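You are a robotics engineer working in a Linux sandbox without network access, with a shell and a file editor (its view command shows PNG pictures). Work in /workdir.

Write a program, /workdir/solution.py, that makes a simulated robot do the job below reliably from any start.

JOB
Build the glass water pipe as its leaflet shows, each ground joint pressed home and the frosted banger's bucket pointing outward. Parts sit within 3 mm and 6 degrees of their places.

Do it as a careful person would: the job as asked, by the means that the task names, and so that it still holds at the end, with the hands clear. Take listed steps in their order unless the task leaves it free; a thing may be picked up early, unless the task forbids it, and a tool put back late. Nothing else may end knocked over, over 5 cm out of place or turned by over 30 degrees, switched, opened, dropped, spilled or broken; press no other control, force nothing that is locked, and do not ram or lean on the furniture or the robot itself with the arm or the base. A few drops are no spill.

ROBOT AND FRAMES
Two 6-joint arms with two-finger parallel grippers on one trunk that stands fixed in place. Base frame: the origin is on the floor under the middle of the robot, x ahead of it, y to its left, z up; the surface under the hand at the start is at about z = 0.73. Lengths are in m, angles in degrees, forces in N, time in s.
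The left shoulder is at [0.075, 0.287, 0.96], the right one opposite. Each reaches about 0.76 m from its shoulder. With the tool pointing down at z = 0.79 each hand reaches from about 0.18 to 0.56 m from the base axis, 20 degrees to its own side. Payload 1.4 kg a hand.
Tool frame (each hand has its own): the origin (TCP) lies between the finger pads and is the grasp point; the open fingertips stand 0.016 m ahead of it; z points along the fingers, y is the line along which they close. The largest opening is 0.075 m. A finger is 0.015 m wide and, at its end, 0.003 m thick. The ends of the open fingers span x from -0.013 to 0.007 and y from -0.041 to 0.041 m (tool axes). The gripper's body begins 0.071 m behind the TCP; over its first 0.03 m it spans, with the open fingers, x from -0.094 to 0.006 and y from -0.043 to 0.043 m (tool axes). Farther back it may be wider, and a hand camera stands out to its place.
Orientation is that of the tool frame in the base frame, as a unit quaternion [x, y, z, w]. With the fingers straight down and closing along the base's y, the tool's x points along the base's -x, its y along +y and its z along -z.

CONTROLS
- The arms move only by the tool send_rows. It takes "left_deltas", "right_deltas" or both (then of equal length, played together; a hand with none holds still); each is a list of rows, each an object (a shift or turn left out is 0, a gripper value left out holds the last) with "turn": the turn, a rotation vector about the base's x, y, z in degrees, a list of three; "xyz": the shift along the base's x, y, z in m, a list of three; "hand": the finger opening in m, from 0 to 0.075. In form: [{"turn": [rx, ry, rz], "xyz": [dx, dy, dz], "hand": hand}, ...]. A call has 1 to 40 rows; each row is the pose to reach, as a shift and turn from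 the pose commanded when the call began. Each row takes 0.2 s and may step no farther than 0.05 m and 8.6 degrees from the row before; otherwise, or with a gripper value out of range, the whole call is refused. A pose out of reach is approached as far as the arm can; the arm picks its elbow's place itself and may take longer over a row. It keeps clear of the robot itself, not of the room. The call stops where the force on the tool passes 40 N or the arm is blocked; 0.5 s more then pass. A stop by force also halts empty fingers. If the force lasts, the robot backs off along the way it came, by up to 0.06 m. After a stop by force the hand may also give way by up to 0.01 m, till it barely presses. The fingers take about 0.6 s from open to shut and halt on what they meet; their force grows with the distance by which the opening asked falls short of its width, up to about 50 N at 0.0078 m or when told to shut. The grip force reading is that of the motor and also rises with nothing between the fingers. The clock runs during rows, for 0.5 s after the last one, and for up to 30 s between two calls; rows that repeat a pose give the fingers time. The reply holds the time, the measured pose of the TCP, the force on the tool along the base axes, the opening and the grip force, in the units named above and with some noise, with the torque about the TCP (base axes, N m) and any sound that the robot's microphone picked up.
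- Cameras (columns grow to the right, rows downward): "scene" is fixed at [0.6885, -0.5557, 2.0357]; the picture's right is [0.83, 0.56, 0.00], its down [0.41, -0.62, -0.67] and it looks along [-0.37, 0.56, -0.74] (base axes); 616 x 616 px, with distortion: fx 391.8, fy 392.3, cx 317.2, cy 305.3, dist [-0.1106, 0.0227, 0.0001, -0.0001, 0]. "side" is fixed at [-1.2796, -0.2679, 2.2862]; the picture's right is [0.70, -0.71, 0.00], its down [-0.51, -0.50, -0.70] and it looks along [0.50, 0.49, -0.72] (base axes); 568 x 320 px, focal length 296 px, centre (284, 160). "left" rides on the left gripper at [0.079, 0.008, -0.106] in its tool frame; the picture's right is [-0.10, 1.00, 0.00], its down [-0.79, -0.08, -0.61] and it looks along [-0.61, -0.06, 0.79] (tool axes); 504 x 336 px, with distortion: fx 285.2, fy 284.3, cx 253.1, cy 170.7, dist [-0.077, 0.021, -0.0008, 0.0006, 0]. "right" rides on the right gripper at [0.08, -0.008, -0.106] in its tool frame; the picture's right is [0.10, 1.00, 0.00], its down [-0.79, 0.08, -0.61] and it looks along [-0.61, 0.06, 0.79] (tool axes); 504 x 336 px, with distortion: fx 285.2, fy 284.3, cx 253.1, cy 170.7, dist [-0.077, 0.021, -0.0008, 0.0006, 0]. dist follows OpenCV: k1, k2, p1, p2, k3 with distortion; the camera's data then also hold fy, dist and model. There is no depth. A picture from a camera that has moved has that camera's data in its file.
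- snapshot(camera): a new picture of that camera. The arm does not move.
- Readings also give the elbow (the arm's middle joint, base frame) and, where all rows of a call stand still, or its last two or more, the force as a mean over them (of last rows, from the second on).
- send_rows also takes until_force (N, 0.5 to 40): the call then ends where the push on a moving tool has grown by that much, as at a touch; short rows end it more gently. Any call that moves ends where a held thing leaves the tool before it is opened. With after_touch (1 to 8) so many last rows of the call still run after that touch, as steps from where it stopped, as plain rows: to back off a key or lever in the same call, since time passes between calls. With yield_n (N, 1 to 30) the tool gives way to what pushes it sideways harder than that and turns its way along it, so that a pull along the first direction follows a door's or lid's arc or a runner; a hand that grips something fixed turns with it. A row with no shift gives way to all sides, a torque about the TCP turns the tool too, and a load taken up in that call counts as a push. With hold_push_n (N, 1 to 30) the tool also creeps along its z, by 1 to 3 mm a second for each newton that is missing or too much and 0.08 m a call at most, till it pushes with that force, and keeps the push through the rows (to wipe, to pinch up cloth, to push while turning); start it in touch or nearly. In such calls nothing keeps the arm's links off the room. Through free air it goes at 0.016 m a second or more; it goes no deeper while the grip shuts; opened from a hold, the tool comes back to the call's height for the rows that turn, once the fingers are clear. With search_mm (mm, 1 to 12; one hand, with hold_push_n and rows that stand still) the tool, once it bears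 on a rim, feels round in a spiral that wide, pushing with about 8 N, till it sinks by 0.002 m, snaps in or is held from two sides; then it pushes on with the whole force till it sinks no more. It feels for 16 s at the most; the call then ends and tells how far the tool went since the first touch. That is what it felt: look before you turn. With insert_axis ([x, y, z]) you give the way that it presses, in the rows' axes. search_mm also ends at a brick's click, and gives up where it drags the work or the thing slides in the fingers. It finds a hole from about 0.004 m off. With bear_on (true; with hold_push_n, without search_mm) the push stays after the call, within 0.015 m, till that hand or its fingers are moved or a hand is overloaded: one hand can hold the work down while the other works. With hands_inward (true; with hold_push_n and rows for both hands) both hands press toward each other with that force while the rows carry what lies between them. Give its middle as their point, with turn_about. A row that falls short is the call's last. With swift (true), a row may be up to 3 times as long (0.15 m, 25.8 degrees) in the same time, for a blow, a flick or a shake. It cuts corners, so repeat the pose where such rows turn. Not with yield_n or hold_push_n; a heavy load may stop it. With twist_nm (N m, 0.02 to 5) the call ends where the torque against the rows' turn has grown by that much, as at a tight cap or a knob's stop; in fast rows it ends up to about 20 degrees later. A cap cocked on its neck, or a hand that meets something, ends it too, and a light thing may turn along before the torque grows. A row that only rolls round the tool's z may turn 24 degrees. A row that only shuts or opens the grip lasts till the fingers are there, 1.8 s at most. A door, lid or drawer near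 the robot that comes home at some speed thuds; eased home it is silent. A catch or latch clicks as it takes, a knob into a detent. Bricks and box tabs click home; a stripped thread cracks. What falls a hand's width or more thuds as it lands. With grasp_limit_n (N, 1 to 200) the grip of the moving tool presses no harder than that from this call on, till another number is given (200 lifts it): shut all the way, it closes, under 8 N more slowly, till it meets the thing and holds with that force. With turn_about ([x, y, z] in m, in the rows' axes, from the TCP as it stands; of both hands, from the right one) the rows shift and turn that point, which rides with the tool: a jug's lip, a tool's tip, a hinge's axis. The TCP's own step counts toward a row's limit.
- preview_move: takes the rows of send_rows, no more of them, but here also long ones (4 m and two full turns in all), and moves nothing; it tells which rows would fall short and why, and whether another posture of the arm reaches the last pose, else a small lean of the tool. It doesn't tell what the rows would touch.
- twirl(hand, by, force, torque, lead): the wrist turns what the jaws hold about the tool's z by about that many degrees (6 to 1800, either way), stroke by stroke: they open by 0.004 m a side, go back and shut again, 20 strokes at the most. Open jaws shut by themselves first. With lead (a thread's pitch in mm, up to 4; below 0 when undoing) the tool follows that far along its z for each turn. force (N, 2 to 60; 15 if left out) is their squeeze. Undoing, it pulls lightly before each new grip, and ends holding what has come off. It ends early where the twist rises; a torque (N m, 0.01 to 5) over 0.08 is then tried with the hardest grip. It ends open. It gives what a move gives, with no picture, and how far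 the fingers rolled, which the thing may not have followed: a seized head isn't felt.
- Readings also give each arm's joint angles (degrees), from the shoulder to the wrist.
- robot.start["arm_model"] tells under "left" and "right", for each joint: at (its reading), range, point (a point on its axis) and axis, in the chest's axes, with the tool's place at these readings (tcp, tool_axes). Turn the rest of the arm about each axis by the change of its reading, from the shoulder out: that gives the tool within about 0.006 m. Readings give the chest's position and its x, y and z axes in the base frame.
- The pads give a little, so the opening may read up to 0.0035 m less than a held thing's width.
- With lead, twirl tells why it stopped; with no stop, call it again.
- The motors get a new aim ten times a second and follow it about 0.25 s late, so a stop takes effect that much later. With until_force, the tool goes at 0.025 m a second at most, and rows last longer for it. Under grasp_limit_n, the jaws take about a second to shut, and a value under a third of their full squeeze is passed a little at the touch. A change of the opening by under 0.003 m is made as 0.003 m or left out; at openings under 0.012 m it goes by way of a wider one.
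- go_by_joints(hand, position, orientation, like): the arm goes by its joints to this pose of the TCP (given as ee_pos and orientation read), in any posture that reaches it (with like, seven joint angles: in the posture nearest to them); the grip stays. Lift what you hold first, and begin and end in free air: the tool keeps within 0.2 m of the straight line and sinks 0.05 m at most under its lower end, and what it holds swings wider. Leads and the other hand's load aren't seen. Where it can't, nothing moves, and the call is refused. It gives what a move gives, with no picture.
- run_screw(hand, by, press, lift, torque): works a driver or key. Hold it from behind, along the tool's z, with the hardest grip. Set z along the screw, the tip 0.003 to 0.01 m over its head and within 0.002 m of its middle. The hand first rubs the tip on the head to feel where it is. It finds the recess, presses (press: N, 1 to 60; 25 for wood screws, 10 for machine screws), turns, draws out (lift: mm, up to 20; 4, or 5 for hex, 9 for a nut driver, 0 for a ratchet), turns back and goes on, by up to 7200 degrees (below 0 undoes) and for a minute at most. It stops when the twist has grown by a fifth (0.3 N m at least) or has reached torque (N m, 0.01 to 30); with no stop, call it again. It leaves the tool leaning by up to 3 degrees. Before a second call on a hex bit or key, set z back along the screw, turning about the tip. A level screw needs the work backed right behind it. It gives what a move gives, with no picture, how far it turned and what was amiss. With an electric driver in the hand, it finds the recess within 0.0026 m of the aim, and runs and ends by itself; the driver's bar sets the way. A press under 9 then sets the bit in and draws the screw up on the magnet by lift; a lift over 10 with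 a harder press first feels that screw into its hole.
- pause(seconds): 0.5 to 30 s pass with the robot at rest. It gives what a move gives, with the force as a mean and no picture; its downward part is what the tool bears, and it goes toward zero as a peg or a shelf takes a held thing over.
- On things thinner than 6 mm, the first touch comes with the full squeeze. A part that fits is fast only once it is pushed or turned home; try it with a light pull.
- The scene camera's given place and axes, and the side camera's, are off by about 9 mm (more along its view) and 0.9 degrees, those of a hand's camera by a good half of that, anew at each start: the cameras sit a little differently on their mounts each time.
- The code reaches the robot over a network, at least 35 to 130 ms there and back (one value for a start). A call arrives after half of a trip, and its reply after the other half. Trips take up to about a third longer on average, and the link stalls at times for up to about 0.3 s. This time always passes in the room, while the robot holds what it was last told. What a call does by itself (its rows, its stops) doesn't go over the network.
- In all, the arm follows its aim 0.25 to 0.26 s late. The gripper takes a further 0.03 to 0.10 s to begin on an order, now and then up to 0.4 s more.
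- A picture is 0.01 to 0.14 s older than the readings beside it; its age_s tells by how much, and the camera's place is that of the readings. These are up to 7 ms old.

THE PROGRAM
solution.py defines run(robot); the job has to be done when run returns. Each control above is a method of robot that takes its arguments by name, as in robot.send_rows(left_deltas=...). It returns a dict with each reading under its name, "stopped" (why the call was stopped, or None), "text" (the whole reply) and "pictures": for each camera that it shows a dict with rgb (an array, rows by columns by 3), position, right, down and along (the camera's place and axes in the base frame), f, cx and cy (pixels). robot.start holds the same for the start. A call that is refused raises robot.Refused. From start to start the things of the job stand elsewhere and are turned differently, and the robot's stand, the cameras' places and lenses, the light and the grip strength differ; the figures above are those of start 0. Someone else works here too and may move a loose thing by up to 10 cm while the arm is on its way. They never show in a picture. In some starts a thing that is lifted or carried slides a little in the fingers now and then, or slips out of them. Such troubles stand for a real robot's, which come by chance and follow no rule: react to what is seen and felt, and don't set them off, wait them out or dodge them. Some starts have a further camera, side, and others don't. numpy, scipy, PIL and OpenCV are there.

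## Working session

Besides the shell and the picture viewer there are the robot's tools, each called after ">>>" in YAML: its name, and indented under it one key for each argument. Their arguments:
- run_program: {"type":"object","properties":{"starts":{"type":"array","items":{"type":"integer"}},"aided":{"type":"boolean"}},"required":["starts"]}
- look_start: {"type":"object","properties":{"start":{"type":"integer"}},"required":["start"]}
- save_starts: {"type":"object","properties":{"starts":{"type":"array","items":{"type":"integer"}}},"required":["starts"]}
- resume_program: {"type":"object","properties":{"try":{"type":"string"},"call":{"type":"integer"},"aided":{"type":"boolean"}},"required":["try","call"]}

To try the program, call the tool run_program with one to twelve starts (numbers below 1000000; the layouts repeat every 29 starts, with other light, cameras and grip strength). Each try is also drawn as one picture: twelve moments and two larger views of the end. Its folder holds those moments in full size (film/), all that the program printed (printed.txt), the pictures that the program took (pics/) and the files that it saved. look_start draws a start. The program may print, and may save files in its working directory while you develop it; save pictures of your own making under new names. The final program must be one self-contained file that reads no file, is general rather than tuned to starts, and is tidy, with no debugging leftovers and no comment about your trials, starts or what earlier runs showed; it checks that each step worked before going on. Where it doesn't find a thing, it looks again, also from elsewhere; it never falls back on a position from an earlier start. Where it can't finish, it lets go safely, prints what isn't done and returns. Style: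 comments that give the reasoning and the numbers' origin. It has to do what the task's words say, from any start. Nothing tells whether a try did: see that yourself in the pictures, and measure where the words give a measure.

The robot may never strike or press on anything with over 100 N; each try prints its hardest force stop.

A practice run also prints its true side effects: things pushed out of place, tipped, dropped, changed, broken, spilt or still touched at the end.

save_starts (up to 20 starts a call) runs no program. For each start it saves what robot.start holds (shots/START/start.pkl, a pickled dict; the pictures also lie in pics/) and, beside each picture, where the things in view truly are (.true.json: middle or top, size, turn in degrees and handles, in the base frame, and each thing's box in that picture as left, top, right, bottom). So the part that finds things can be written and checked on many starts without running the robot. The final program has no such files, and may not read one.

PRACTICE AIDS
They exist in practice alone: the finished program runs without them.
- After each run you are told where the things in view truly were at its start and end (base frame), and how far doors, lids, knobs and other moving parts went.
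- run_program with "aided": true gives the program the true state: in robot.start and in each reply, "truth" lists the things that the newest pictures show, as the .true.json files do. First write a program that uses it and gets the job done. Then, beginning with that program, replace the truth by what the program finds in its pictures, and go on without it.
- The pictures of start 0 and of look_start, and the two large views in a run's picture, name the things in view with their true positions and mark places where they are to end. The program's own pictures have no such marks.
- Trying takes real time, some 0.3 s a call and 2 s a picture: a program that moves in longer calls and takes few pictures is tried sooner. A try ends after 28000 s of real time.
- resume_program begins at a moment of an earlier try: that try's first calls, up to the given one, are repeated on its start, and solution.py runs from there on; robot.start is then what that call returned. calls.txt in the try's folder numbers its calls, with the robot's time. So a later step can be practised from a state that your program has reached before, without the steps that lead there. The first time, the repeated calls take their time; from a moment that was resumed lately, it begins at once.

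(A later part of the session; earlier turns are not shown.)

>>> run_program:
  starts: [6036,6065,7000,7001,7002,7003,7004,7005,7006,7007,7008,7009]

```text
start 6036: the program ran to its end; ended at 874 s after 614 calls; force stops 0; side effects: none; picture: runs/036_start6036/film.png
truly, at the start (base frame, m): honeycomb diffuser middle [0.408, 0.209, 0.757], turned -88.0 degrees; honeycomb diffuser middle [0.418, -0.293, 0.757], turned -102.0 degrees; banger liner middle [0.447, -0.16, 0.752], turned -102.0 degrees; bubble cap middle [0.433, -0.226, 0.771], turned -102.0 degrees; bowl lid middle [0.405, 0.277, 0.764], turned -88.0 degrees; long downstem middle [0.532, 0.214, 0.774], turned -88.0 degrees; reclaim catcher middle [0.568, -0.187, 0.771], turned -102.0 degrees; blue chamber middle [0.539, -0.319, 0.778], turned -102.0 degrees; small ash catcher middle [0.529, 0.282, 0.777], turned -88.0 degrees; frosted banger middle [0.503, -0.197, 0.765], turned -102.0 degrees; short downstem middle [0.491, 0.435, 0.741], turned 162.0 degrees; green chamber middle [0.527, 0.35, 0.778], turned -88.0 degrees; round bowl middle [0.467, 0.279, 0.762], turned -88.0 degrees; straight mouthpiece middle [0.554, -0.253, 0.787], turned -102.0 degrees; pipe base middle [0.498, 0.02, 0.772], turned -90.0 degrees; first bamboo rack middle [0.467, 0.279, 0.744], turned -88.0 degrees
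truly, at the end (base frame, m): banger liner middle [0.499, -0.104, 0.881], turned -118.0 degrees; bubble cap middle [0.5, -0.104, 0.911], turned -98.0 degrees; bowl lid middle [0.498, 0.1, 0.95], turned -100.0 degrees; long downstem middle [0.498, 0.1, 0.793], turned -99.0 degrees; reclaim catcher middle [0.498, -0.06, 0.821], turned -50.0 degrees; blue chamber middle [0.498, 0.02, 0.835], turned -130.0 degrees; small ash catcher middle [0.498, 0.1, 0.852], turned -96.0 degrees; frosted banger middle [0.498, -0.085, 0.861], turned -90.0 degrees; short downstem middle [0.498, 0.1, 0.884], turned 89.0 degrees; green chamber middle [0.498, 0.02, 0.895], turned -130.0 degrees; round bowl middle [0.498, 0.1, 0.92], turned -89.0 degrees; straight mouthpiece middle [0.498, 0.02, 0.964], turned -75.0 degrees; first bamboo rack middle [0.467, 0.279, 0.744], turned -88.0 degrees; second bamboo rack middle [0.493, -0.24, 0.744], turned -102.0 degrees
The pipe is built.

start 6065: the program ran to its end; ended at 951 s after 637 calls; force stops 0; side effects: none; picture: runs/036_start6065/film.png
truly, at the start (base frame, m): honeycomb diffuser middle [0.408, 0.209, 0.757], turned -88.0 degrees; honeycomb diffuser middle [0.418, -0.293, 0.757], turned -102.0 degrees; banger liner middle [0.447, -0.16, 0.752], turned -102.0 degrees; bubble cap middle [0.433, -0.226, 0.771], turned -102.0 degrees; bowl lid middle [0.405, 0.277, 0.764], turned -88.0 degrees; long downstem middle [0.532, 0.214, 0.774], turned -88.0 degrees; reclaim catcher middle [0.568, -0.186, 0.771], turned -102.0 degrees; blue chamber middle [0.539, -0.319, 0.778], turned -102.0 degrees; small ash catcher middle [0.529, 0.282, 0.777], turned -88.0 degrees; frosted banger middle [0.503, -0.197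, 0.765], turned -102.0 degrees; short downstem middle [0.491, 0.435, 0.741], turned 162.0 degrees; green chamber middle [0.527, 0.35, 0.778], turned -88.0 degrees; round bowl middle [0.467, 0.279, 0.762], turned -88.0 degrees; straight mouthpiece middle [0.554, -0.253, 0.787], turned -102.0 degrees; first bamboo rack middle [0.467, 0.279, 0.744], turned -88.0 degrees; pipe base middle [0.498, 0.02, 0.772], turned -90.0 degrees
truly, at the end (base frame, m): banger liner middle [0.499, -0.104, 0.881], turned -107.0 degrees; bubble cap middle [0.5, -0.104, 0.911], turned -90.0 degrees; bowl lid middle [0.499, 0.101, 0.95], turned -104.0 degrees; long downstem middle [0.498, 0.1, 0.793], turned -112.0 degrees; reclaim catcher middle [0.498, -0.06, 0.821], turned -47.0 degrees; blue chamber middle [0.498, 0.02, 0.835], turned -121.0 degrees; small ash catcher middle [0.498, 0.1, 0.852], turned -112.0 degrees; frosted banger middle [0.498, -0.084, 0.861], turned -90.0 degrees; short downstem middle [0.498, 0.1, 0.884], turned 173.0 degrees; green chamber middle [0.498, 0.02, 0.895], turned -125.0 degrees; round bowl middle [0.498, 0.1, 0.92], turned -107.0 degrees; straight mouthpiece middle [0.498, 0.02, 0.964], turned -74.0 degrees; first bamboo rack middle [0.467, 0.279, 0.744], turned -88.0 degrees; second bamboo rack middle [0.493, -0.239, 0.744], turned -102.0 degrees
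The pipe is built.

start 7000: the program ran to its end; ended at 907 s after 632 calls; force stops 0; side effects: none; picture: runs/036_start7000/film.png
truly, at the start (base frame, m): honeycomb diffuser middle [0.313, 0.192, 0.757], turned -87.0 degrees; honeycomb diffuser middle [0.342, -0.309, 0.757], turned -88.0 degrees; banger liner middle [0.337, -0.173, 0.752], turned -88.0 degrees; bubble cap middle [0.339, -0.241, 0.771], turned -88.0 degrees; bowl lid middle [0.309, 0.26, 0.764], turned -87.0 degrees; long downstem middle [0.294, 0.367, 0.77], turned 159.0 degrees; reclaim catcher middle [0.46, -0.168, 0.771], turned -88.0 degrees; blue chamber middle [0.466, -0.304, 0.778], turned -88.0 degrees; small ash catcher middle [0.433, 0.267, 0.777], turned -87.0 degrees; frosted banger middle [0.399, -0.195, 0.765], turned -88.0 degrees; short downstem middle [0.377, 0.44, 0.741], turned 14.0 degrees; green chamber middle [0.429, 0.335, 0.778], turned -87.0 degrees; round bowl middle [0.371, 0.264, 0.762], turned -87.0 degrees; straight mouthpiece middle [0.463, -0.236, 0.787], turned -88.0 degrees; second bamboo rack middle [0.401, -0.238, 0.744], turned -88.0 degrees; pipe base middle [0.398, 0.02, 0.772], turned -90.0 degrees
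truly, at the end (base frame, m): banger liner middle [0.398, -0.103, 0.881], turned -33.0 degrees; bubble cap middle [0.398, -0.102, 0.911], turned -71.0 degrees; bowl lid middle [0.398, 0.1, 0.95], turned -6.0 degrees; long downstem middle [0.398, 0.1, 0.793], turned 116.0 degrees; reclaim catcher middle [0.398, -0.06, 0.821], turned -50.0 degrees; blue chamber middle [0.398, 0.02, 0.835], turned -61.0 degrees; small ash catcher middle [0.398, 0.1, 0.852], turned -103.0 degrees; frosted banger middle [0.398, -0.084, 0.861], turned -91.0 degrees; short downstem middle [0.398, 0.1, 0.884], turned -103.0 degrees; green chamber middle [0.398, 0.02, 0.895], turned -129.0 degrees; round bowl middle [0.398, 0.1, 0.92], turned -98.0 degrees; straight mouthpiece middle [0.398, 0.02, 0.964], turned -49.0 degrees; first bamboo rack middle [0.371, 0.264, 0.744], turned -87.0 degrees; second bamboo rack middle [0.401, -0.238, 0.744], turned -88.0 degrees; teal t-shirt middle [0.601, -0.532, 0.774], its own corners (two of the hem, then the upper outer ends) [[0.593, -0.438, 0.733], [0.62, -0.542, 0.732], [0.472, -0.451, 0.742], [0.66, -0.463, 0.731]], the middle of its top edge [0.569, -0.642, 0.734], 12% lying open
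The pipe is built.

start 7001: the program ran to its end; ended at 882 s after 648 calls; force stops 0; side effects: none; picture: runs/036_start7001/film.png
truly, at the start (base frame, m): honeycomb diffuser middle [0.351, 0.208, 0.757], turned -89.0 degrees; honeycomb diffuser middle [0.39, -0.372, 0.757], turned -91.0 degrees; banger liner middle [0.392, -0.236, 0.752], turned -91.0 degrees; bubble cap middle [0.391, -0.304, 0.771], turned -91.0 degrees; bowl lid middle [0.349, 0.276, 0.764], turned -89.0 degrees; long downstem middle [0.475, 0.211, 0.774], turned -89.0 degrees; reclaim catcher middle [0.516, -0.237, 0.771], turned -91.0 degrees; blue chamber middle [0.514, -0.373, 0.778], turned -91.0 degrees; small ash catcher middle [0.473, 0.279, 0.777], turned -89.0 degrees; frosted banger middle [0.454, -0.261, 0.765], turned -91.0 degrees; short downstem middle [0.435, 0.131, 0.741], turned 156.0 degrees; green chamber middle [0.472, 0.347, 0.778], turned -89.0 degrees; round bowl middle [0.411, 0.277, 0.762], turned -89.0 degrees; straight mouthpiece middle [0.515, -0.305, 0.787], turned -91.0 degrees; pipe base middle [0.448, -0.03, 0.772], turned -90.0 degrees; second bamboo rack middle [0.453, -0.305, 0.744], turned -91.0 degrees
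truly, at the end (base frame, m): banger liner middle [0.448, -0.153, 0.881], turned -90.0 degrees; bubble cap middle [0.449, -0.153, 0.911], turned -66.0 degrees; bowl lid middle [0.449, 0.05, 0.95], turned -50.0 degrees; long downstem middle [0.448, 0.05, 0.793], turned -106.0 degrees; reclaim catcher middle [0.448, -0.11, 0.821], turned -68.0 degrees; blue chamber middle [0.448, -0.03, 0.835], turned -6.0 degrees; small ash catcher middle [0.448, 0.05, 0.852], turned -123.0 degrees; frosted banger middle [0.448, -0.135, 0.861], turned -91.0 degrees; short downstem middle [0.448, 0.05, 0.884], turned 143.0 degrees; green chamber middle [0.448, -0.03, 0.895], turned -131.0 degrees; round bowl middle [0.448, 0.05, 0.92], turned -124.0 degrees; straight mouthpiece middle [0.448, -0.03, 0.964], turned -61.0 degrees; first bamboo rack middle [0.411, 0.277, 0.744], turned -89.0 degrees; second bamboo rack middle [0.453, -0.303, 0.744], turned -91.0 degrees
The pipe is built.

start 7002: the program ran to its end; ended at 959 s after 657 calls; force stops 0; side effects: none; picture: runs/036_start7002/film.png
truly, at the start (base frame, m): honeycomb diffuser middle [0.383, 0.332, 0.757], turned -76.0 degrees; honeycomb diffuser middle [0.448, -0.242, 0.757], turned -81.0 degrees; banger liner middle [0.426, -0.108, 0.752], turned -81.0 degrees; bubble cap middle [0.437, -0.175, 0.771], turned -81.0 degrees; bowl lid middle [0.366, 0.398, 0.764], turned -76.0 degrees; long downstem middle [0.515, 0.321, 0.77], turned -93.0 degrees; reclaim catcher middle [0.548, -0.088, 0.771], turned -81.0 degrees; blue chamber middle [0.571, -0.222, 0.778], turned -81.0 degrees; small ash catcher middle [0.487, 0.427, 0.777], turned -76.0 degrees; frosted banger middle [0.491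, -0.122, 0.765], turned -81.0 degrees; short downstem middle [0.443, 0.346, 0.766], turned -76.0 degrees; green chamber middle [0.47, 0.493, 0.778], turned -76.0 degrees; round bowl middle [0.426, 0.412, 0.762], turned -76.0 degrees; straight mouthpiece middle [0.56, -0.155, 0.787], turned -81.0 degrees; pipe base middle [0.498, 0.12, 0.772], turned -90.0 degrees; first bamboo rack middle [0.427, 0.412, 0.744], turned -76.0 degrees
truly, at the end (base frame, m): banger liner middle [0.499, -0.003, 0.881], turned -77.0 degrees; bubble cap middle [0.499, -0.002, 0.911], turned -61.0 degrees; bowl lid middle [0.499, 0.2, 0.95], turned -93.0 degrees; long downstem middle [0.498, 0.2, 0.793], turned -115.0 degrees; reclaim catcher middle [0.499, 0.04, 0.821], turned -58.0 degrees; blue chamber middle [0.499, 0.12, 0.835], turned -43.0 degrees; small ash catcher middle [0.498, 0.2, 0.852], turned -97.0 degrees; frosted banger middle [0.499, 0.015, 0.861], turned -90.0 degrees; short downstem middle [0.498, 0.2, 0.884], turned -91.0 degrees; green chamber middle [0.499, 0.12, 0.895], turned -117.0 degrees; round bowl middle [0.498, 0.2, 0.92], turned -102.0 degrees; straight mouthpiece middle [0.499, 0.12, 0.964], turned -66.0 degrees; first bamboo rack middle [0.426, 0.412, 0.744], turned -76.0 degrees; second bamboo rack middle [0.497, -0.166, 0.744], turned -80.0 degrees
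The pipe is built.

start 7003: the program ran to its end; ended at 959 s after 629 calls; force stops 0; side effects: none; picture: runs/036_start7003/film.png
truly, at the start (base frame, m): honeycomb diffuser middle [0.283, 0.155, 0.757], turned -79.0 degrees; honeycomb diffuser middle [0.32, -0.383, 0.757], turned -91.0 degrees; banger liner middle [0.323, -0.247, 0.752], turned -91.0 degrees; bubble cap middle [0.322, -0.315, 0.771], turned -91.0 degrees; bowl lid middle [0.27, 0.222, 0.764], turned -79.0 degrees; long downstem middle [0.405, 0.179, 0.774], turned -79.0 degrees; reclaim catcher middle [0.519, -0.207, 0.745], turned -60.0 degrees; blue chamber middle [0.444, -0.386, 0.778], turned -91.0 degrees; small ash catcher middle [0.392, 0.245, 0.777], turned -79.0 degrees; frosted banger middle [0.399, -0.219, 0.764], turned -96.0 degrees; short downstem middle [0.344, 0.167, 0.766], turned -79.0 degrees; green chamber middle [0.379, 0.312, 0.778], turned -79.0 degrees; round bowl middle [0.331, 0.234, 0.762], turned -79.0 degrees; straight mouthpiece middle [0.446, -0.318, 0.787], turned -91.0 degrees; pipe base middle [0.398, -0.03, 0.772], turned -90.0 degrees; second bamboo rack middle [0.384, -0.316, 0.744], turned -91.0 degrees
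truly, at the end (base frame, m): banger liner middle [0.398, -0.154, 0.881], turned -81.0 degrees; bubble cap middle [0.398, -0.154, 0.911], turned 8.0 degrees; bowl lid middle [0.398, 0.05, 0.95], turned -103.0 degrees; long downstem middle [0.398, 0.05, 0.793], turned -93.0 degrees; reclaim catcher middle [0.398, -0.11, 0.821], turned 116.0 degrees; blue chamber middle [0.398, -0.03, 0.835], turned -67.0 degrees; small ash catcher middle [0.398, 0.05, 0.852], turned -95.0 degrees; frosted banger middle [0.398, -0.135, 0.861], turned -90.0 degrees; short downstem middle [0.398, 0.05, 0.884], turned -104.0 degrees; green chamber middle [0.398, -0.03, 0.895], turned -124.0 degrees; round bowl middle [0.398, 0.05, 0.92], turned -91.0 degrees; straight mouthpiece middle [0.398, -0.03, 0.964], turned -48.0 degrees; second bamboo rack middle [0.384, -0.316, 0.744], turned -91.0 degrees; first bamboo rack middle [0.331, 0.234, 0.744], turned -79.0 degrees; teal t-shirt middle [0.601, -0.582, 0.774], its own corners (two of the hem, then the upper outer ends) [[0.593, -0.488, 0.733], [0.62, -0.592, 0.732], [0.472, -0.501, 0.742], [0.66, -0.513, 0.731]], the middle of its top edge [0.569, -0.692, 0.734], 12% lying open
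reclaim catcher: something is in the hand's way
The pipe is built.

start 7004: the program ran to its end; ended at 989 s after 677 calls; force stops 0; side effects: none; picture: runs/036_start7004/film.png
truly, at the start (base frame, m): honeycomb diffuser middle [0.443, 0.238, 0.757], turned -90.0 degrees; honeycomb diffuser middle [0.421, -0.267, 0.757], turned -98.0 degrees; banger liner middle [0.376, -0.079, 0.743], turned -143.0 degrees; bubble cap middle [0.431, -0.2, 0.771], turned -98.0 degrees; bowl lid middle [0.443, 0.306, 0.764], turned -90.0 degrees; long downstem middle [0.347, 0.229, 0.74], turned -159.0 degrees; reclaim catcher middle [0.366, -0.134, 0.745], turned 91.0 degrees; blue chamber middle [0.543, -0.285, 0.778], turned -98.0 degrees; small ash catcher middle [0.567, 0.306, 0.777], turned -90.0 degrees; frosted banger middle [0.498, -0.166, 0.765], turned -98.0 degrees; short downstem middle [0.505, 0.238, 0.766], turned -90.0 degrees; green chamber middle [0.567, 0.374, 0.778], turned -90.0 degrees; round bowl middle [0.505, 0.306, 0.762], turned -90.0 degrees; straight mouthpiece middle [0.553, -0.218, 0.787], turned -98.0 degrees; first bamboo rack middle [0.505, 0.306, 0.744], turned -90.0 degrees; second bamboo rack middle [0.492, -0.209, 0.744], turned -98.0 degrees
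truly, at the end (base frame, m): banger liner middle [0.5, -0.053, 0.881], turned 143.0 degrees; bubble cap middle [0.5, -0.053, 0.911], turned -81.0 degrees; bowl lid middle [0.499, 0.15, 0.95], turned -100.0 degrees; long downstem middle [0.498, 0.15, 0.793], turned -127.0 degrees; reclaim catcher middle [0.499, -0.01, 0.821], turned -126.0 degrees; blue chamber middle [0.499, 0.07, 0.835], turned -47.0 degrees; small ash catcher middle [0.498, 0.15, 0.852], turned -96.0 degrees; frosted banger middle [0.499, -0.035, 0.861], turned -90.0 degrees; short downstem middle [0.498, 0.15, 0.884], turned -104.0 degrees; green chamber middle [0.499, 0.07, 0.895], turned -116.0 degrees; round bowl middle [0.498, 0.15, 0.92], turned -112.0 degrees; straight mouthpiece middle [0.499, 0.07, 0.964], turned -69.0 degrees; first bamboo rack middle [0.505, 0.305, 0.744], turned -90.0 degrees; second bamboo rack middle [0.492, -0.209, 0.744], turned -98.0 degrees
The pipe is built.

start 7005: the program ran to its end; ended at 928 s after 630 calls; force stops 0; side effects: none; picture: runs/036_start7005/film.png
truly, at the start (base frame, m): honeycomb diffuser middle [0.421, 0.258, 0.757], turned -84.0 degrees; honeycomb diffuser middle [0.45, -0.252, 0.757], turned -82.0 degrees; banger liner middle [0.431, -0.117, 0.752], turned -82.0 degrees; bubble cap middle [0.441, -0.184, 0.771], turned -82.0 degrees; bowl lid middle [0.414, 0.326, 0.764], turned -84.0 degrees; long downstem middle [0.545, 0.271, 0.774], turned -84.0 degrees; reclaim catcher middle [0.554, -0.1, 0.771], turned -82.0 degrees; blue chamber middle [0.573, -0.234, 0.778], turned -82.0 degrees; small ash catcher middle [0.538, 0.339, 0.777], turned -84.0 degrees; frosted banger middle [0.496, -0.133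, 0.765], turned -82.0 degrees; short downstem middle [0.483, 0.265, 0.766], turned -84.0 degrees; green chamber middle [0.531, 0.406, 0.778], turned -84.0 degrees; round bowl middle [0.476, 0.332, 0.762], turned -84.0 degrees; straight mouthpiece middle [0.564, -0.167, 0.787], turned -82.0 degrees; first bamboo rack middle [0.476, 0.332, 0.744], turned -84.0 degrees; teal t-shirt middle [0.701, -0.481, 0.774], its own corners (two of the hem, then the upper outer ends) [[0.693, -0.388, 0.733], [0.72, -0.492, 0.732], [0.572, -0.401, 0.742], [0.76, -0.413, 0.731]], the middle of its top edge [0.669, -0.592, 0.734], 12% lying open
truly, at the end (base frame, m): banger liner middle [0.499, -0.054, 0.881], turned -75.0 degrees; bubble cap middle [0.5, -0.053, 0.911], turned -70.0 degrees; bowl lid middle [0.499, 0.149, 0.95], turned -98.0 degrees; long downstem middle [0.498, 0.15, 0.793], turned -91.0 degrees; reclaim catcher middle [0.498, -0.01, 0.821], turned -48.0 degrees; blue chamber middle [0.498, 0.07, 0.835], turned -56.0 degrees; small ash catcher middle [0.498, 0.15, 0.852], turned -97.0 degrees; frosted banger middle [0.498, -0.034, 0.861], turned -90.0 degrees; short downstem middle [0.498, 0.15, 0.884], turned -99.0 degrees; green chamber middle [0.498, 0.07, 0.895], turned -119.0 degrees; round bowl middle [0.498, 0.15, 0.92], turned -114.0 degrees; straight mouthpiece middle [0.498, 0.07, 0.964], turned -62.0 degrees; first bamboo rack middle [0.476, 0.332, 0.744], turned -84.0 degrees; second bamboo rack middle [0.502, -0.176, 0.744], turned -82.0 degrees
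The pipe is built.

start 7006: the program ran to its end; ended at 806 s after 582 calls; force stops 0; side effects: none; picture: runs/036_start7006/film.png
truly, at the start (base frame, m): honeycomb diffuser middle [0.313, 0.262, 0.757], turned -87.0 degrees; honeycomb diffuser middle [0.352, -0.302, 0.757], turned -85.0 degrees; banger liner middle [0.34, -0.166, 0.752], turned -85.0 degrees; bubble cap middle [0.346, -0.234, 0.771], turned -85.0 degrees; bowl lid middle [0.31, 0.33, 0.764], turned -87.0 degrees; long downstem middle [0.437, 0.269, 0.774], turned -87.0 degrees; reclaim catcher middle [0.464, -0.156, 0.771], turned -85.0 degrees; blue chamber middle [0.476, -0.291, 0.778], turned -85.0 degrees; small ash catcher middle [0.433, 0.337, 0.777], turned -87.0 degrees; frosted banger middle [0.404, -0.185, 0.765], turned -85.0 degrees; short downstem middle [0.375, 0.266, 0.766], turned -87.0 degrees; green chamber middle [0.429, 0.405, 0.778], turned -87.0 degrees; round bowl middle [0.371, 0.334, 0.762], turned -87.0 degrees; straight mouthpiece middle [0.47, -0.223, 0.787], turned -85.0 degrees; pipe base middle [0.398, 0.02, 0.772], turned -90.0 degrees; first bamboo rack middle [0.371, 0.334, 0.744], turned -87.0 degrees
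truly, at the end (base frame, m): banger liner middle [0.398, -0.103, 0.881], turned -35.0 degrees; bubble cap middle [0.399, -0.103, 0.911], turned -57.0 degrees; bowl lid middle [0.399, 0.1, 0.95], turned -60.0 degrees; long downstem middle [0.398, 0.1, 0.793], turned -122.0 degrees; reclaim catcher middle [0.398, -0.06, 0.821], turned -48.0 degrees; blue chamber middle [0.398, 0.02, 0.835], turned -59.0 degrees; small ash catcher middle [0.398, 0.1, 0.852], turned -117.0 degrees; frosted banger middle [0.398, -0.084, 0.861], turned -90.0 degrees; short downstem middle [0.398, 0.1, 0.884], turned -101.0 degrees; green chamber middle [0.398, 0.02, 0.895], turned -146.0 degrees; round bowl middle [0.398, 0.1, 0.92], turned -126.0 degrees; straight mouthpiece middle [0.398, 0.02, 0.964], turned -61.0 degrees; first bamboo rack middle [0.371, 0.334, 0.744], turned -87.0 degrees; second bamboo rack middle [0.408, -0.229, 0.744], turned -85.0 degrees; teal t-shirt middle [0.601, -0.531, 0.774], its own corners (two of the hem, then the upper outer ends) [[0.593, -0.438, 0.733], [0.62, -0.542, 0.732], [0.472, -0.451, 0.742], [0.66, -0.463, 0.731]], the middle of its top edge [0.569, -0.642, 0.734], 12% lying open
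The pipe is built.

start 7007: the program ran to its end; ended at 829 s after 592 calls; force stops 0; side effects: none; picture: runs/036_start7007/film.png
truly, at the start (base frame, m): honeycomb diffuser middle [0.297, 0.238, 0.757], turned -104.0 degrees; honeycomb diffuser middle [0.326, -0.309, 0.757], turned -94.0 degrees; banger liner middle [0.335, -0.173, 0.752], turned -94.0 degrees; bubble cap middle [0.33, -0.241, 0.771], turned -94.0 degrees; bowl lid middle [0.313, 0.304, 0.764], turned -104.0 degrees; long downstem middle [0.417, 0.208, 0.774], turned -104.0 degrees; reclaim catcher middle [0.459, -0.181, 0.771], turned -94.0 degrees; blue chamber middle [0.45, -0.317, 0.778], turned -94.0 degrees; small ash catcher middle [0.434, 0.274, 0.777], turned -104.0 degrees; frosted banger middle [0.395, -0.202, 0.765], turned -94.0 degrees; short downstem middle [0.357, 0.223, 0.766], turned -104.0 degrees; green chamber middle [0.45, 0.34, 0.778], turned -104.0 degrees; round bowl middle [0.374, 0.289, 0.762], turned -104.0 degrees; straight mouthpiece middle [0.454, -0.249, 0.787], turned -94.0 degrees; second bamboo rack middle [0.392, -0.245, 0.744], turned -94.0 degrees; first bamboo rack middle [0.374, 0.289, 0.744], turned -104.0 degrees
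truly, at the end (base frame, m): banger liner middle [0.399, -0.104, 0.881], turned -123.0 degrees; bubble cap middle [0.399, -0.103, 0.911], turned -80.0 degrees; bowl lid middle [0.399, 0.1, 0.95], turned -178.0 degrees; long downstem middle [0.398, 0.1, 0.793], turned -127.0 degrees; reclaim catcher middle [0.398, -0.06, 0.821], turned -51.0 degrees; blue chamber middle [0.398, 0.02, 0.835], turned 2.0 degrees; small ash catcher middle [0.398, 0.1, 0.852], turned -136.0 degrees; frosted banger middle [0.398, -0.084, 0.861], turned -90.0 degrees; short downstem middle [0.398, 0.1, 0.884], turned -115.0 degrees; green chamber middle [0.398, 0.02, 0.895], turned -142.0 degrees; round bowl middle [0.398, 0.1, 0.92], turned -126.0 degrees; straight mouthpiece middle [0.398, 0.02, 0.964], turned -54.0 degrees; first bamboo rack middle [0.374, 0.289, 0.744], turned -104.0 degrees; second bamboo rack middle [0.392, -0.245, 0.744], turned -94.0 degrees; teal t-shirt middle [0.601, -0.532, 0.774], its own corners (two of the hem, then the upper outer ends) [[0.593, -0.438, 0.733], [0.62, -0.542, 0.732], [0.472, -0.451, 0.742], [0.66, -0.463, 0.731]], the middle of its top edge [0.569, -0.642, 0.734], 12% lying open
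The pipe is built.

start 7008: the program ran to its end; ended at 916 s after 614 calls; force stops 0; side effects: none; picture: runs/036_start7008/film.png
truly, at the start (base frame, m): honeycomb diffuser middle [0.285, 0.303, 0.757], turned -87.0 degrees; honeycomb diffuser middle [0.346, -0.279, 0.757], turned -88.0 degrees; banger liner middle [0.341, -0.143, 0.752], turned -88.0 degrees; bubble cap middle [0.344, -0.211, 0.771], turned -88.0 degrees; long downstem middle [0.409, 0.311, 0.774], turned -87.0 degrees; reclaim catcher middle [0.281, -0.027, 0.745], turned 0.0 degrees; blue chamber middle [0.47, -0.275, 0.778], turned -88.0 degrees; small ash catcher middle [0.405, 0.379, 0.777], turned -87.0 degrees; frosted banger middle [0.404, -0.166, 0.765], turned -88.0 degrees; short downstem middle [0.347, 0.307, 0.766], turned -87.0 degrees; green chamber middle [0.401, 0.447, 0.778], turned -87.0 degrees; round bowl middle [0.343, 0.375, 0.762], turned -87.0 degrees; straight mouthpiece middle [0.468, -0.207, 0.787], turned -88.0 degrees; pipe base middle [0.398, 0.07, 0.772], turned -90.0 degrees; first bamboo rack middle [0.343, 0.375, 0.744], turned -87.0 degrees; second bamboo rack middle [0.406, -0.209, 0.744], turned -88.0 degrees
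truly, at the end (base frame, m): banger liner middle [0.398, -0.053, 0.881], turned -53.0 degrees; bubble cap middle [0.399, -0.053, 0.911], turned -76.0 degrees; bowl lid middle [0.399, 0.151, 0.95], turned 136.0 degrees; long downstem middle [0.398, 0.15, 0.793], turned -105.0 degrees; reclaim catcher middle [0.398, -0.01, 0.821], turned 171.0 degrees; blue chamber middle [0.398, 0.07, 0.835], turned 23.0 degrees; small ash catcher middle [0.398, 0.15, 0.852], turned -123.0 degrees; frosted banger middle [0.398, -0.034, 0.861], turned -90.0 degrees; short downstem middle [0.398, 0.15, 0.884], turned -95.0 degrees; green chamber middle [0.398, 0.07, 0.895], turned -142.0 degrees; round bowl middle [0.398, 0.15, 0.92], turned -123.0 degrees; straight mouthpiece middle [0.398, 0.07, 0.964], turned -48.0 degrees; first bamboo rack middle [0.342, 0.375, 0.744], turned -87.0 degrees; second bamboo rack middle [0.405, -0.209, 0.744], turned -88.0 degrees; teal t-shirt middle [0.601, -0.481, 0.774], its own corners (two of the hem, then the upper outer ends) [[0.593, -0.388, 0.733], [0.62, -0.492, 0.732], [0.472, -0.401, 0.742], [0.66, -0.413, 0.731]], the middle of its top edge [0.569, -0.592, 0.734], 12% lying open
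The pipe is built.

start 7009: the program ran to its end; ended at 835 s after 595 calls; force stops 0; side effects: none; picture: runs/036_start7009/film.png
truly, at the start (base frame, m): honeycomb diffuser middle [0.355, 0.267, 0.757], turned -64.0 degrees; honeycomb diffuser middle [0.34, -0.298, 0.757], turned -81.0 degrees; banger liner middle [0.319, -0.163, 0.752], turned -81.0 degrees; bubble cap middle [0.329, -0.231, 0.771], turned -81.0 degrees; bowl lid middle [0.325, 0.328, 0.764], turned -64.0 degrees; long downstem middle [0.466, 0.322, 0.774], turned -64.0 degrees; reclaim catcher middle [0.442, -0.145, 0.771], turned -81.0 degrees; blue chamber middle [0.462, -0.279, 0.778], turned -81.0 degrees; small ash catcher middle [0.436, 0.383, 0.777], turned -64.0 degrees; frosted banger middle [0.384, -0.179, 0.765], turned -81.0 degrees; short downstem middle [0.411, 0.295, 0.766], turned -64.0 degrees; green chamber middle [0.406, 0.444, 0.778], turned -64.0 degrees; round bowl middle [0.381, 0.356, 0.762], turned -64.0 degrees; straight mouthpiece middle [0.452, -0.212, 0.787], turned -81.0 degrees; second bamboo rack middle [0.391, -0.221, 0.744], turned -81.0 degrees; pipe base middle [0.398, 0.07, 0.772], turned -90.0 degrees
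truly, at the end (base frame, m): banger liner middle [0.399, -0.054, 0.881], turned -73.0 degrees; bubble cap middle [0.399, -0.055, 0.911], turned -64.0 degrees; bowl lid middle [0.397, 0.15, 0.95], turned -43.0 degrees; long downstem middle [0.398, 0.15, 0.793], turned -94.0 degrees; reclaim catcher middle [0.398, -0.01, 0.821], turned -58.0 degrees; blue chamber middle [0.398, 0.07, 0.835], turned -49.0 degrees; small ash catcher middle [0.398, 0.15, 0.852], turned -97.0 degrees; frosted banger middle [0.398, -0.035, 0.861], turned -90.0 degrees; short downstem middle [0.398, 0.15, 0.884], turned -93.0 degrees; green chamber middle [0.398, 0.07, 0.895], turned -125.0 degrees; round bowl middle [0.398, 0.15, 0.92], turned -94.0 degrees; straight mouthpiece middle [0.398, 0.07, 0.964], turned -39.0 degrees; first bamboo rack middle [0.38, 0.356, 0.744], turned -64.0 degrees; second bamboo rack middle [0.391, -0.221, 0.744], turned -81.0 degrees; teal t-shirt middle [0.601, -0.482, 0.774], its own corners (two of the hem, then the upper outer ends) [[0.593, -0.388, 0.733], [0.62, -0.492, 0.732], [0.472, -0.401, 0.742], [0.66, -0.413, 0.731]], the middle of its top edge [0.569, -0.592, 0.734], 12% lying open
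The pipe is built.
```

```bash
cd /workdir; grep pause runs/036_*/calls.txt; python3 endmont.py 036; ls runs/036_start6036
```

```text
calls.txt
film
film.png
pics
printed.txt
solution.py
```

View /tmp/a.png

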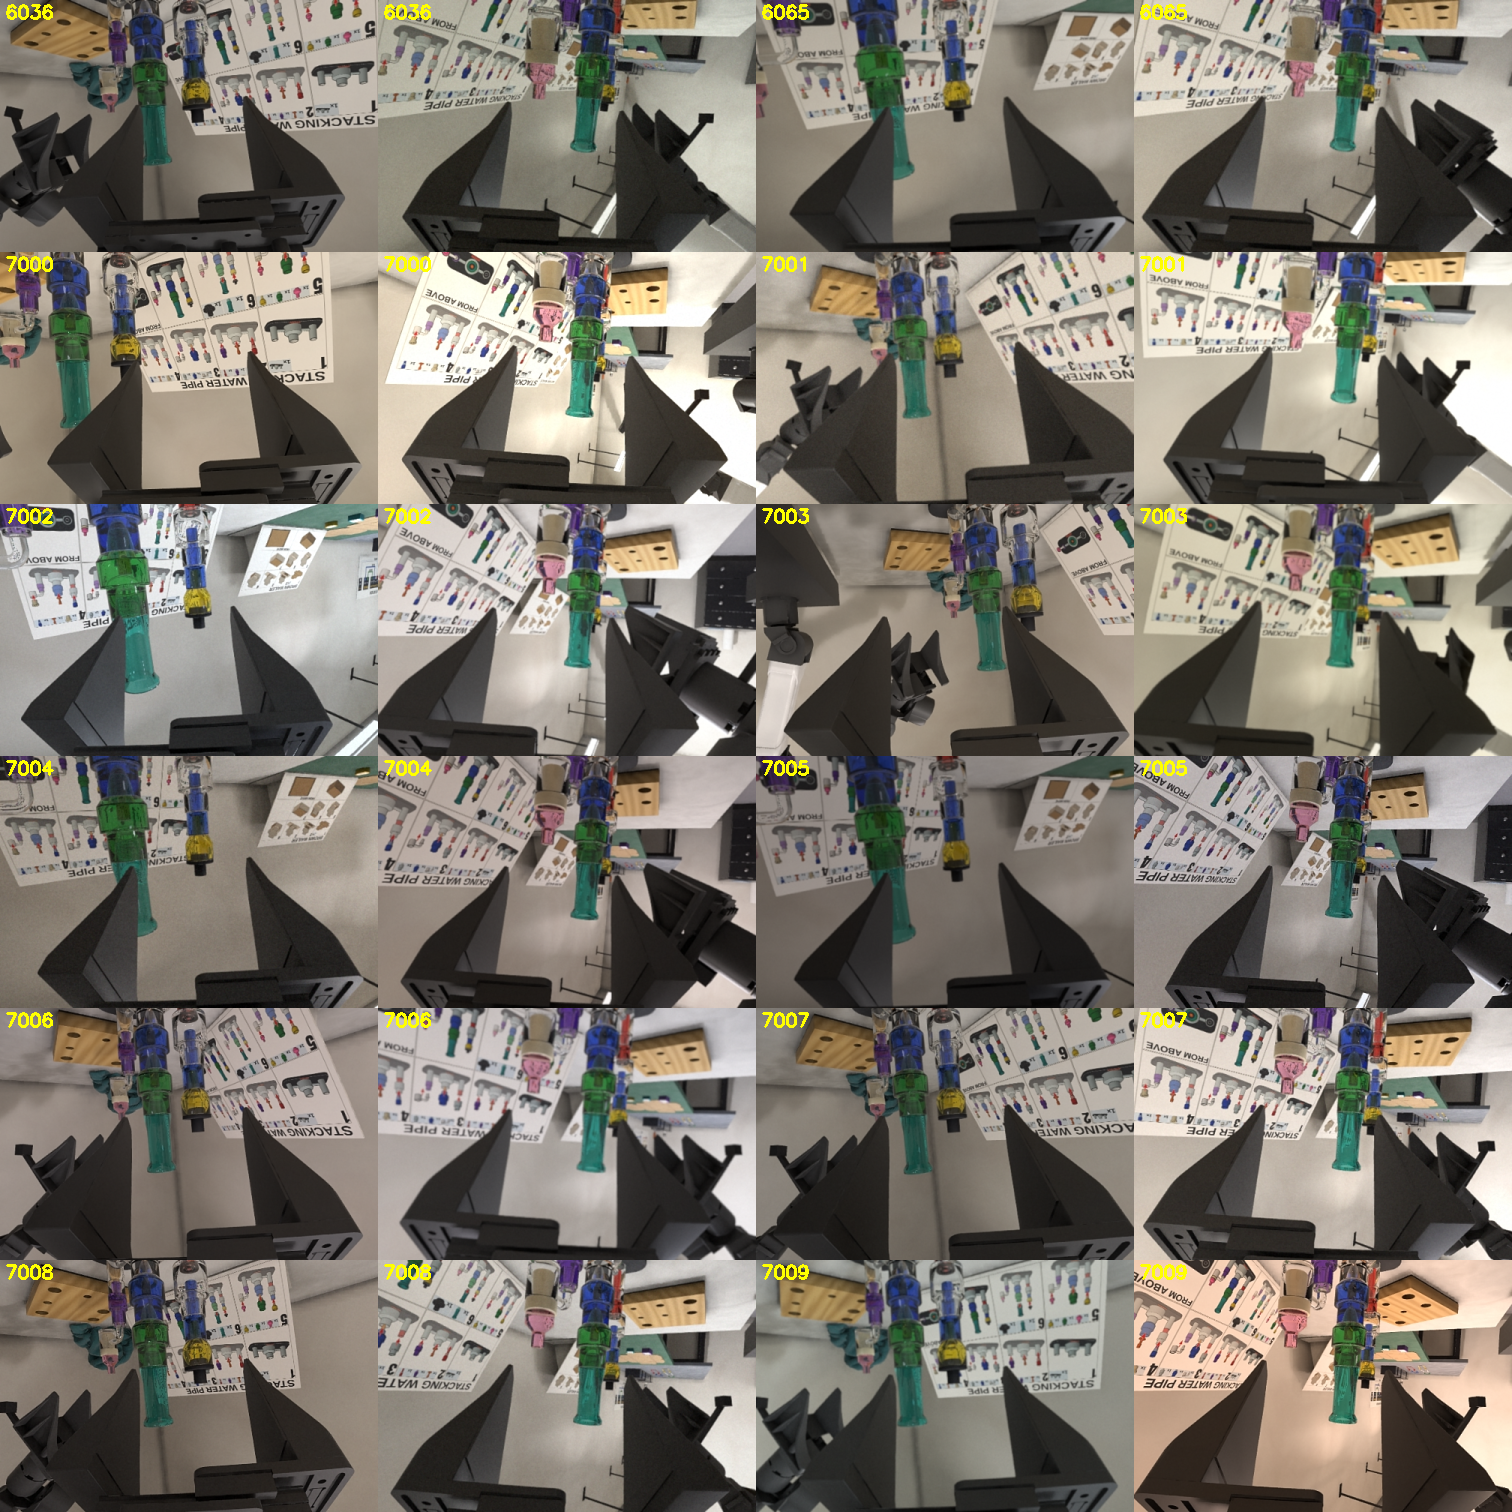

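```bash
cd /workdir; python3 - <<'E'
s=open('t_regain.py').read()
s=s[:s.index("    print('press on')")]
s+='''    lags=lag_per_newton(arm.points,arm.axes,np.array([.498,-.06,.85]));h.aim[arm]=arm.q+13*lags
    print('press on');print(h.aim_for(arm,h.aim[arm]+4*lags,stride=.003,still=3));print('lag',np.round((h.aim[arm]-arm.q)/DEG,1))
    print('ease');print(h.aim_for(arm,arm.q,stride=.008))
    print('open');print(h.fingers(arm,arm.opening+.02))
    print('back');print(h.glide(arm,backed_off(arm.pose),still=3));print('lag',np.round((h.aim[arm]-arm.q)/DEG,1))
    print('up');print(h.glide(arm,shifted(arm.pose,.05*UP),still=3));print('lag',np.round((h.aim[arm]-arm.q)/DEG,1))
'''
open('t_regain.py','w').write(s)
E
cat src/[0-9]*.py t_regain.py > solution.py
```

```text
(no output)
```

>>> resume_program:
  try: "029_start6036"
  call: 302

```text
start 6036: the program ran to its end; ended at 470 s after 8 calls; force stops 0; side effects: none; picture: runs/037_start6036/film.png
truly, at the start (base frame, m): honeycomb diffuser middle [0.408, 0.209, 0.757], turned -88.0 degrees; honeycomb diffuser middle [0.418, -0.293, 0.757], turned -102.0 degrees; banger liner middle [0.447, -0.16, 0.752], turned -102.0 degrees; bubble cap middle [0.433, -0.226, 0.771], turned -102.0 degrees; bowl lid middle [0.405, 0.277, 0.764], turned -88.0 degrees; long downstem middle [0.532, 0.214, 0.774], turned -88.0 degrees; reclaim catcher middle [0.568, -0.187, 0.771], turned -102.0 degrees; blue chamber middle [0.539, -0.319, 0.778], turned -102.0 degrees; small ash catcher middle [0.529, 0.282, 0.777], turned -88.0 degrees; frosted banger middle [0.503, -0.197, 0.765], turned -102.0 degrees; short downstem middle [0.491, 0.435, 0.741], turned 162.0 degrees; green chamber middle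 [0.527, 0.35, 0.778], turned -88.0 degrees; round bowl middle [0.467, 0.279, 0.762], turned -88.0 degrees; straight mouthpiece middle [0.554, -0.253, 0.787], turned -102.0 degrees; pipe base middle [0.498, 0.02, 0.772], turned -90.0 degrees; first bamboo rack middle [0.467, 0.279, 0.744], turned -88.0 degrees
truly, at the end (base frame, m): honeycomb diffuser middle [0.418, -0.293, 0.757], turned -102.0 degrees; banger liner middle [0.447, -0.16, 0.752], turned -102.0 degrees; bubble cap middle [0.433, -0.226, 0.771], turned -102.0 degrees; bowl lid middle [0.405, 0.277, 0.764], turned -88.0 degrees; long downstem middle [0.497, 0.1, 0.793], turned -109.0 degrees; reclaim catcher middle [0.499, -0.06, 0.821], turned -63.0 degrees; blue chamber middle [0.498, 0.02, 0.835], turned -118.0 degrees; small ash catcher middle [0.497, 0.1, 0.852], turned -106.0 degrees; frosted banger middle [0.499, -0.085, 0.861], turned -90.0 degrees; short downstem middle [0.491, 0.435, 0.741], turned 162.0 degrees; green chamber middle [0.527, 0.35, 0.778], turned -88.0 degrees; round bowl middle [0.467, 0.279, 0.762], turned -88.0 degrees; straight mouthpiece middle [0.554, -0.253, 0.787], turned -102.0 degrees; pipe base middle [0.498, 0.02, 0.772], turned -90.0 degrees; second bamboo rack middle [0.493, -0.24, 0.744], turned -102.0 degrees; pipe leaflet middle [0.747, 0.055, 0.863], turned -95.0 degrees
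press on
    send_rows [ 0.4943 -0.0821  0.8879] [-2.9, 2.7, 13.4] left hand out of reach, approached as far as the arm can: row 2 (row 2: the arm would meet the other arm; short by 0.006 m and 1.0 degrees)
    pause [ 0.4943 -0.0822  0.8879] [-3.23, 2.77, 13.55] 
False
lag [0.1 5.5 3.7 9.2 0.2 1.5]
ease
    send_rows [ 0.4975 -0.0831  0.8931] [0.3, 0.0, 2.6] 
True
open
    send_rows [ 0.5012 -0.0865  0.8929] [-2.47, 2.39, 0.58] 
True
back
    send_rows [ 0.4944 -0.0616  0.9279] [3.2, -2.3, 0.08] 
True
lag [-0.2 -1.2  1.   3.6 -0.6  0.4]
up
    send_rows [ 0.4935 -0.0606  0.9742] [-1.13, 0.77, -1.23] 
True
lag [-0.2 -1.2  0.4  3.9 -0.6  0.5]
```

```bash
cd /workdir; cp old/final_c.py solution.py; export OMP_NUM_THREADS=1 OPENBLAS_NUM_THREADS=1; cat t_low.py; cat runs/028_start6018/printed.txt; cat src/40_kit.py | sed -n 30,67p
```

```text
"""rebuild 6036 at call 416 and see which routes come out"""
from devload import *
import json
w=World();P=Planner(w)
R=load('026_start5040');restore(w,R['rec'][400]['before'])
for a in w.arms.values(): a.restore(np.zeros(24),0)
print('base',np.round(w.base.pose,3),np.round(w.racks[1].pose,3),np.round(w.bench,3),np.round(w.bodies['leaflet'].pose,3))
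d=np.array([.498,.02,TABLE_Z])-w.base.pose[:3,3]
w.put(w.base,None,upright((.498,.02,TABLE_Z),0.),0*LYING);w.bench=shifted(w.bench,d*(1,1,0));w.put(w.bodies['leaflet'],None,shifted(w.bodies['leaflet'].pose,d*(1,1,0)),0*LYING)
w.put(w.racks[1],None,upright((.467,.279,TABLE_Z),2*DEG),0*LYING);w.put(w.racks[-1],None,upright((.493,-.24,TABLE_Z),-12*DEG),0*LYING)
for m in SEATS: b=w.bodies[m];b.missed=False;w.put(b,w.racks[SLOTS[m][0]],w.racks[SLOTS[m][0]].pose@slot_pose(m),0*LYING)
for m in list(SEATS)[:8]: w.put(w.bodies[m],w.bodies[SEATS[m][0]],w.seat(w.bodies[m]),0*LYING)
j=json.load(open('runs/029_start6036/pics/463_left.json'));cam=frame(j['position'],np.c_[j['right'],j['down'],j['along']])
arm=w.arms[1];read=cam@inverse(nudge(np.array(MOUNT[1])));arm.set_read(read);arm.opening=.0219;w.arms[-1].set_read(PARK[-1]);w.arms[-1].opening=.0467
print('tool',np.round(arm.pose,3),np.round(arm.q/DEG))
p=w.bodies['short downstem'];ax=np.array([np.cos(-18*DEG)*.99,np.sin(-18*DEG)*.99,.14]);A=swing(UP,unit(ax))
off=arm.pose[:3,3]-unit(ax)*.052
w.put(p,arm,frame(off,A),0*LYING);print('part centre',p.centre)
print('room here',P.room(arm,arm.pose[None],arm.opening))
worths=P.seat_worths(p)
for trial in range(int(sys.argv[1])):
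    g=P.put_down(p);goal=shifted(g@inverse(p.local),.03*UP);legs=P.route(arm,goal,-.002)
    if legs is None: print('none');continue
    zs=[arm.placed(a)[0][:,2,3] for a,_ in legs]
    print(np.round(goal[:3,3],3),np.round(arm.reading_at(goal)/DEG),'legs',[('%d:%.0f..%.0f'%(len(r),r.min()*1e3,np.median(r)*1e3),'z%.3f'%z.min()) for (_,r),z in zip(legs,zs)])
frosted banger: it has swung round in the fingers
The pipe is built.
    "straight mouthpiece": [Lathe(TEAL, [(0, 13.1), (21, 14.1), (21, 18.8), (42, 15.8), (84, 15), (93, 20), (99, 20)])],
    "reclaim catcher": [Lathe(PURPLE, [(0, 8.1), (21, 9.1), (21, 15), (43, 15), (43, 11), (67, 11)])],
    "frosted banger": [Lathe(CLEAR, [(0, 6.2), (21, 7.1), (21, 9.6), (24, 9.6), (24, 5.3), (37, 5.3)]),
                       rod(CLEAR, (0, 0, 35.5), (0, -2.8, 42.6), 5.3), rod(CLEAR, (0, -2.2, 42), (0, -9.3, 44.8), 5.3),
                       rod(CLEAR, (0, -8, 44.8), (0, -30, 44.8), 5.3),
                       Lathe(CLEAR, [(22, 15), (55, 15)], frame((0, -0.044, 0)))],
    "banger liner": [Lathe(IVORY, [(0, 10.8), (25, 10.8), (25, 15), (37, 15)])],
    "bubble cap": [Lathe(PINK, [(0, 7), (8, 7), (8, 13.5), (17, 13.5), (22, 10.5), (26, 6), (40, 6)])],
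}
# Each part's hole: rack (1 left, -1 right), row, column, height of the part's foot.
SLOTS = {"long downstem": (1, 1, -1, 4), "small ash catcher": (1, 1, 0, 8), "green chamber": (1, 1, 1, 8),
         "short downstem": (1, 0, -1, 4), "round bowl": (1, 0, 0, 8), "first diffuser": (1, -1, -1, 4),
         "bowl lid": (1, -1, 0, 21), "reclaim catcher": (-1, 1, 1, 8), "straight mouthpiece": (-1, 1, 0, 8),
         "blue chamber": (-1, 1, -1, 8), "frosted banger": (-1, 0, 1, 8), "banger liner": (-1, -1, 1, 4),
         "bubble cap": (-1, -1, 0, 21), "second diffuser": (-1, -1, -1, 4)}
# As the leaflet shows: what takes each part, where its foot then is in that one's frame, how deep it is in the socket.
SEATS = {"first diffuser": ("base", (0, 0, 57), 28), "reclaim catcher": ("base", (0, -80, 57), 21),
         "long downstem": ("base", (0, 80, 22.5), 56), "blue chamber": ("base", (0, 0, 64), 21),
         "frosted banger": ("reclaim catcher", (0, 0, 46), 21), "small ash catcher": ("long downstem", (0, 0, 60), 21),
         "second diffuser": ("blue chamber", (0, 0, 53), 28), "banger liner": ("frosted banger", (0, -44, 29), 25),
         "short downstem": ("small ash catcher", (0, 0, 40), 40), "green chamber": ("blue chamber", (0, 0, 60), 21),
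         "bubble cap": ("banger liner", (0, 0, 29), 8), "round bowl": ("short downstem", (0, 0, 44), 21),
         "bowl lid": ("round bowl", (0, 0, 41), 8), "straight mouthpiece": ("green chamber", (0, 0, 60.5), 21)}
# How high over its seat each part's foot is clear of everything; a diffuser's stem stands 19 mm out of its socket.
CLEAR_HEIGHTS = {name: (depth + 19 * name.endswith("chamber")) * MM for name, (_, _, depth) in SEATS.items()}
# The heights over its seat at which a part can land on the socket's rim: with its foot, a downstem also with its cone.
LEDGES = {name: [depth * MM] + [21 * MM] * name.endswith("downstem") for name, (_, _, depth) in SEATS.items()}
# The leaflet's steps 2 to 6. Within a step the order is free; this one leaves the hand most room.
STEPS = [list(SEATS)[first:first + 3] for first in range(0, len(SEATS), 3)]
# These lie loose in their sockets; all other joints are ground cones that snap home.
DROP_IN = {"first diffuser", "second diffuser", "banger liner", "bubble cap", "bowl lid"}


def slot_pose(name):
    _, row, column, foot = SLOTS[name]
    return frame((0.062 * row, 0.068 * column, foot * MM))
```

```bash
cd /workdir; export OMP_NUM_THREADS=1 OPENBLAS_NUM_THREADS=1; sed -e "s/if legs is None: print('none');continue/if legs is None: print('none: room',np.round(P.room(arm,np.array([goal,shifted(goal,-.03*UP)]),arm.opening)*1e3,1),'margin %.1f'%(joint_margin(arm.reading_at(goal))\/DEG),'merit',P.rate(arm,p,g[None],inverse(p.local)[None],np.array([arm.opening]),LIFT)[0].ravel(),np.round(goal[:3,3],3));continue/" t_low.py > t_low2.py; timeout 500 python3 t_low2.py 8 2>&1 | tail -14; sed -n '/def rate(/,/return merit.max(2)/p' src/55_plan.py
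```

```text
tool [[-0.872  0.293  0.392  0.498]
 [ 0.28   0.956 -0.09   0.433]
 [-0.401  0.031 -0.916  0.798]
 [ 0.     0.     0.     1.   ]] [-18.  40.  94.  25.  78. -34.]
part centre [0.47944262 0.43901688 0.79517215]
room here [0.035]
none: room [29. -1.] margin -5.1 merit [-inf] [0.323 0.366 0.773]
none: room [-6.9 -7.4] margin -64.0 merit [-inf] [ 0.326 -0.365  0.773]
[0.333 0.201 0.773] [ 13.  33. 115.  44.  64. -79.] legs [('10:35..35', 'z0.798'), ('37:35..35', 'z0.837'), ('13:24..35', 'z0.773')]
none: room [19.1 -1. ] margin -45.3 merit [-inf] [ 0.342 -0.336  0.773]
none: room [29. -1.] margin -60.0 merit [-inf] [ 0.332 -0.095  0.773]
none: room [29. -1.] margin -48.9 merit [-inf] [ 0.336 -0.116  0.773]
none: room [29. -1.] margin -19.0 merit [-inf] [ 0.332 -0.064  0.773]
none: room [-8.6 -9.1] margin -64.0 merit [-inf] [ 0.323 -0.368  0.773]
    def rate(self, arm, part, poses, grips, widths, lift, close=(), spare=SPARE):
        """Merit of each grip (columns) on the part at each pose (rows), and the poses spun about its axis to suit."""
        poses = poses[:, None]
        if part.round:
            axis = poses[..., :3, 2]
            tilted = turn(np.multiply.outer(angle_between(axis, UP), (0, 1, 0)))
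            poses = (upright(poses[..., :3, 3], heading(axis)) @ frame(axes=tilted)
                     @ upright((0, 0, 0), np.arange(24) * 15 * DEG))
        tools = poses[:, None] @ grips[:, None]
        widths = np.broadcast_to(widths[:, None], tools.shape[:3]).ravel()
        merit = self.merit(arm, tools.reshape(-1, 4, 4), widths, lift, part, close, spare).reshape(tools.shape[:3])
        return merit.max(2), poses[np.arange(len(poses))[:, None], merit.argmax(2)]
```

```bash
cd /workdir; python3 - <<'E'
p='src/70_task.py';s=open(p).read()
old="            part = min(self.pending(), key=tries.get)\n"
new="""            # The parts take turns, but one that has just fallen comes first: unseen, it may lie in any grip's way.
            part = min(self.pending(), key=lambda part: tries[part] - (0 if part.known else 1.5))
"""
assert old in s
open(p,'w').write(s.replace(old,new))
E
cat src/[0-9]*.py > solution.py; python3 -c "import ast;ast.parse(open('solution.py').read())"; cp solution.py old/final_d.py; cp -r src old/src28; diff old/final_c.py solution.py
```

```text
2084c2084,2085
<             part = min(self.pending(), key=tries.get)
---
>             # The parts take turns, but one that has just fallen comes first: unseen, it may lie in any grip's way.
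>             part = min(self.pending(), key=lambda part: tries[part] - (0 if part.known else 1.5))
```

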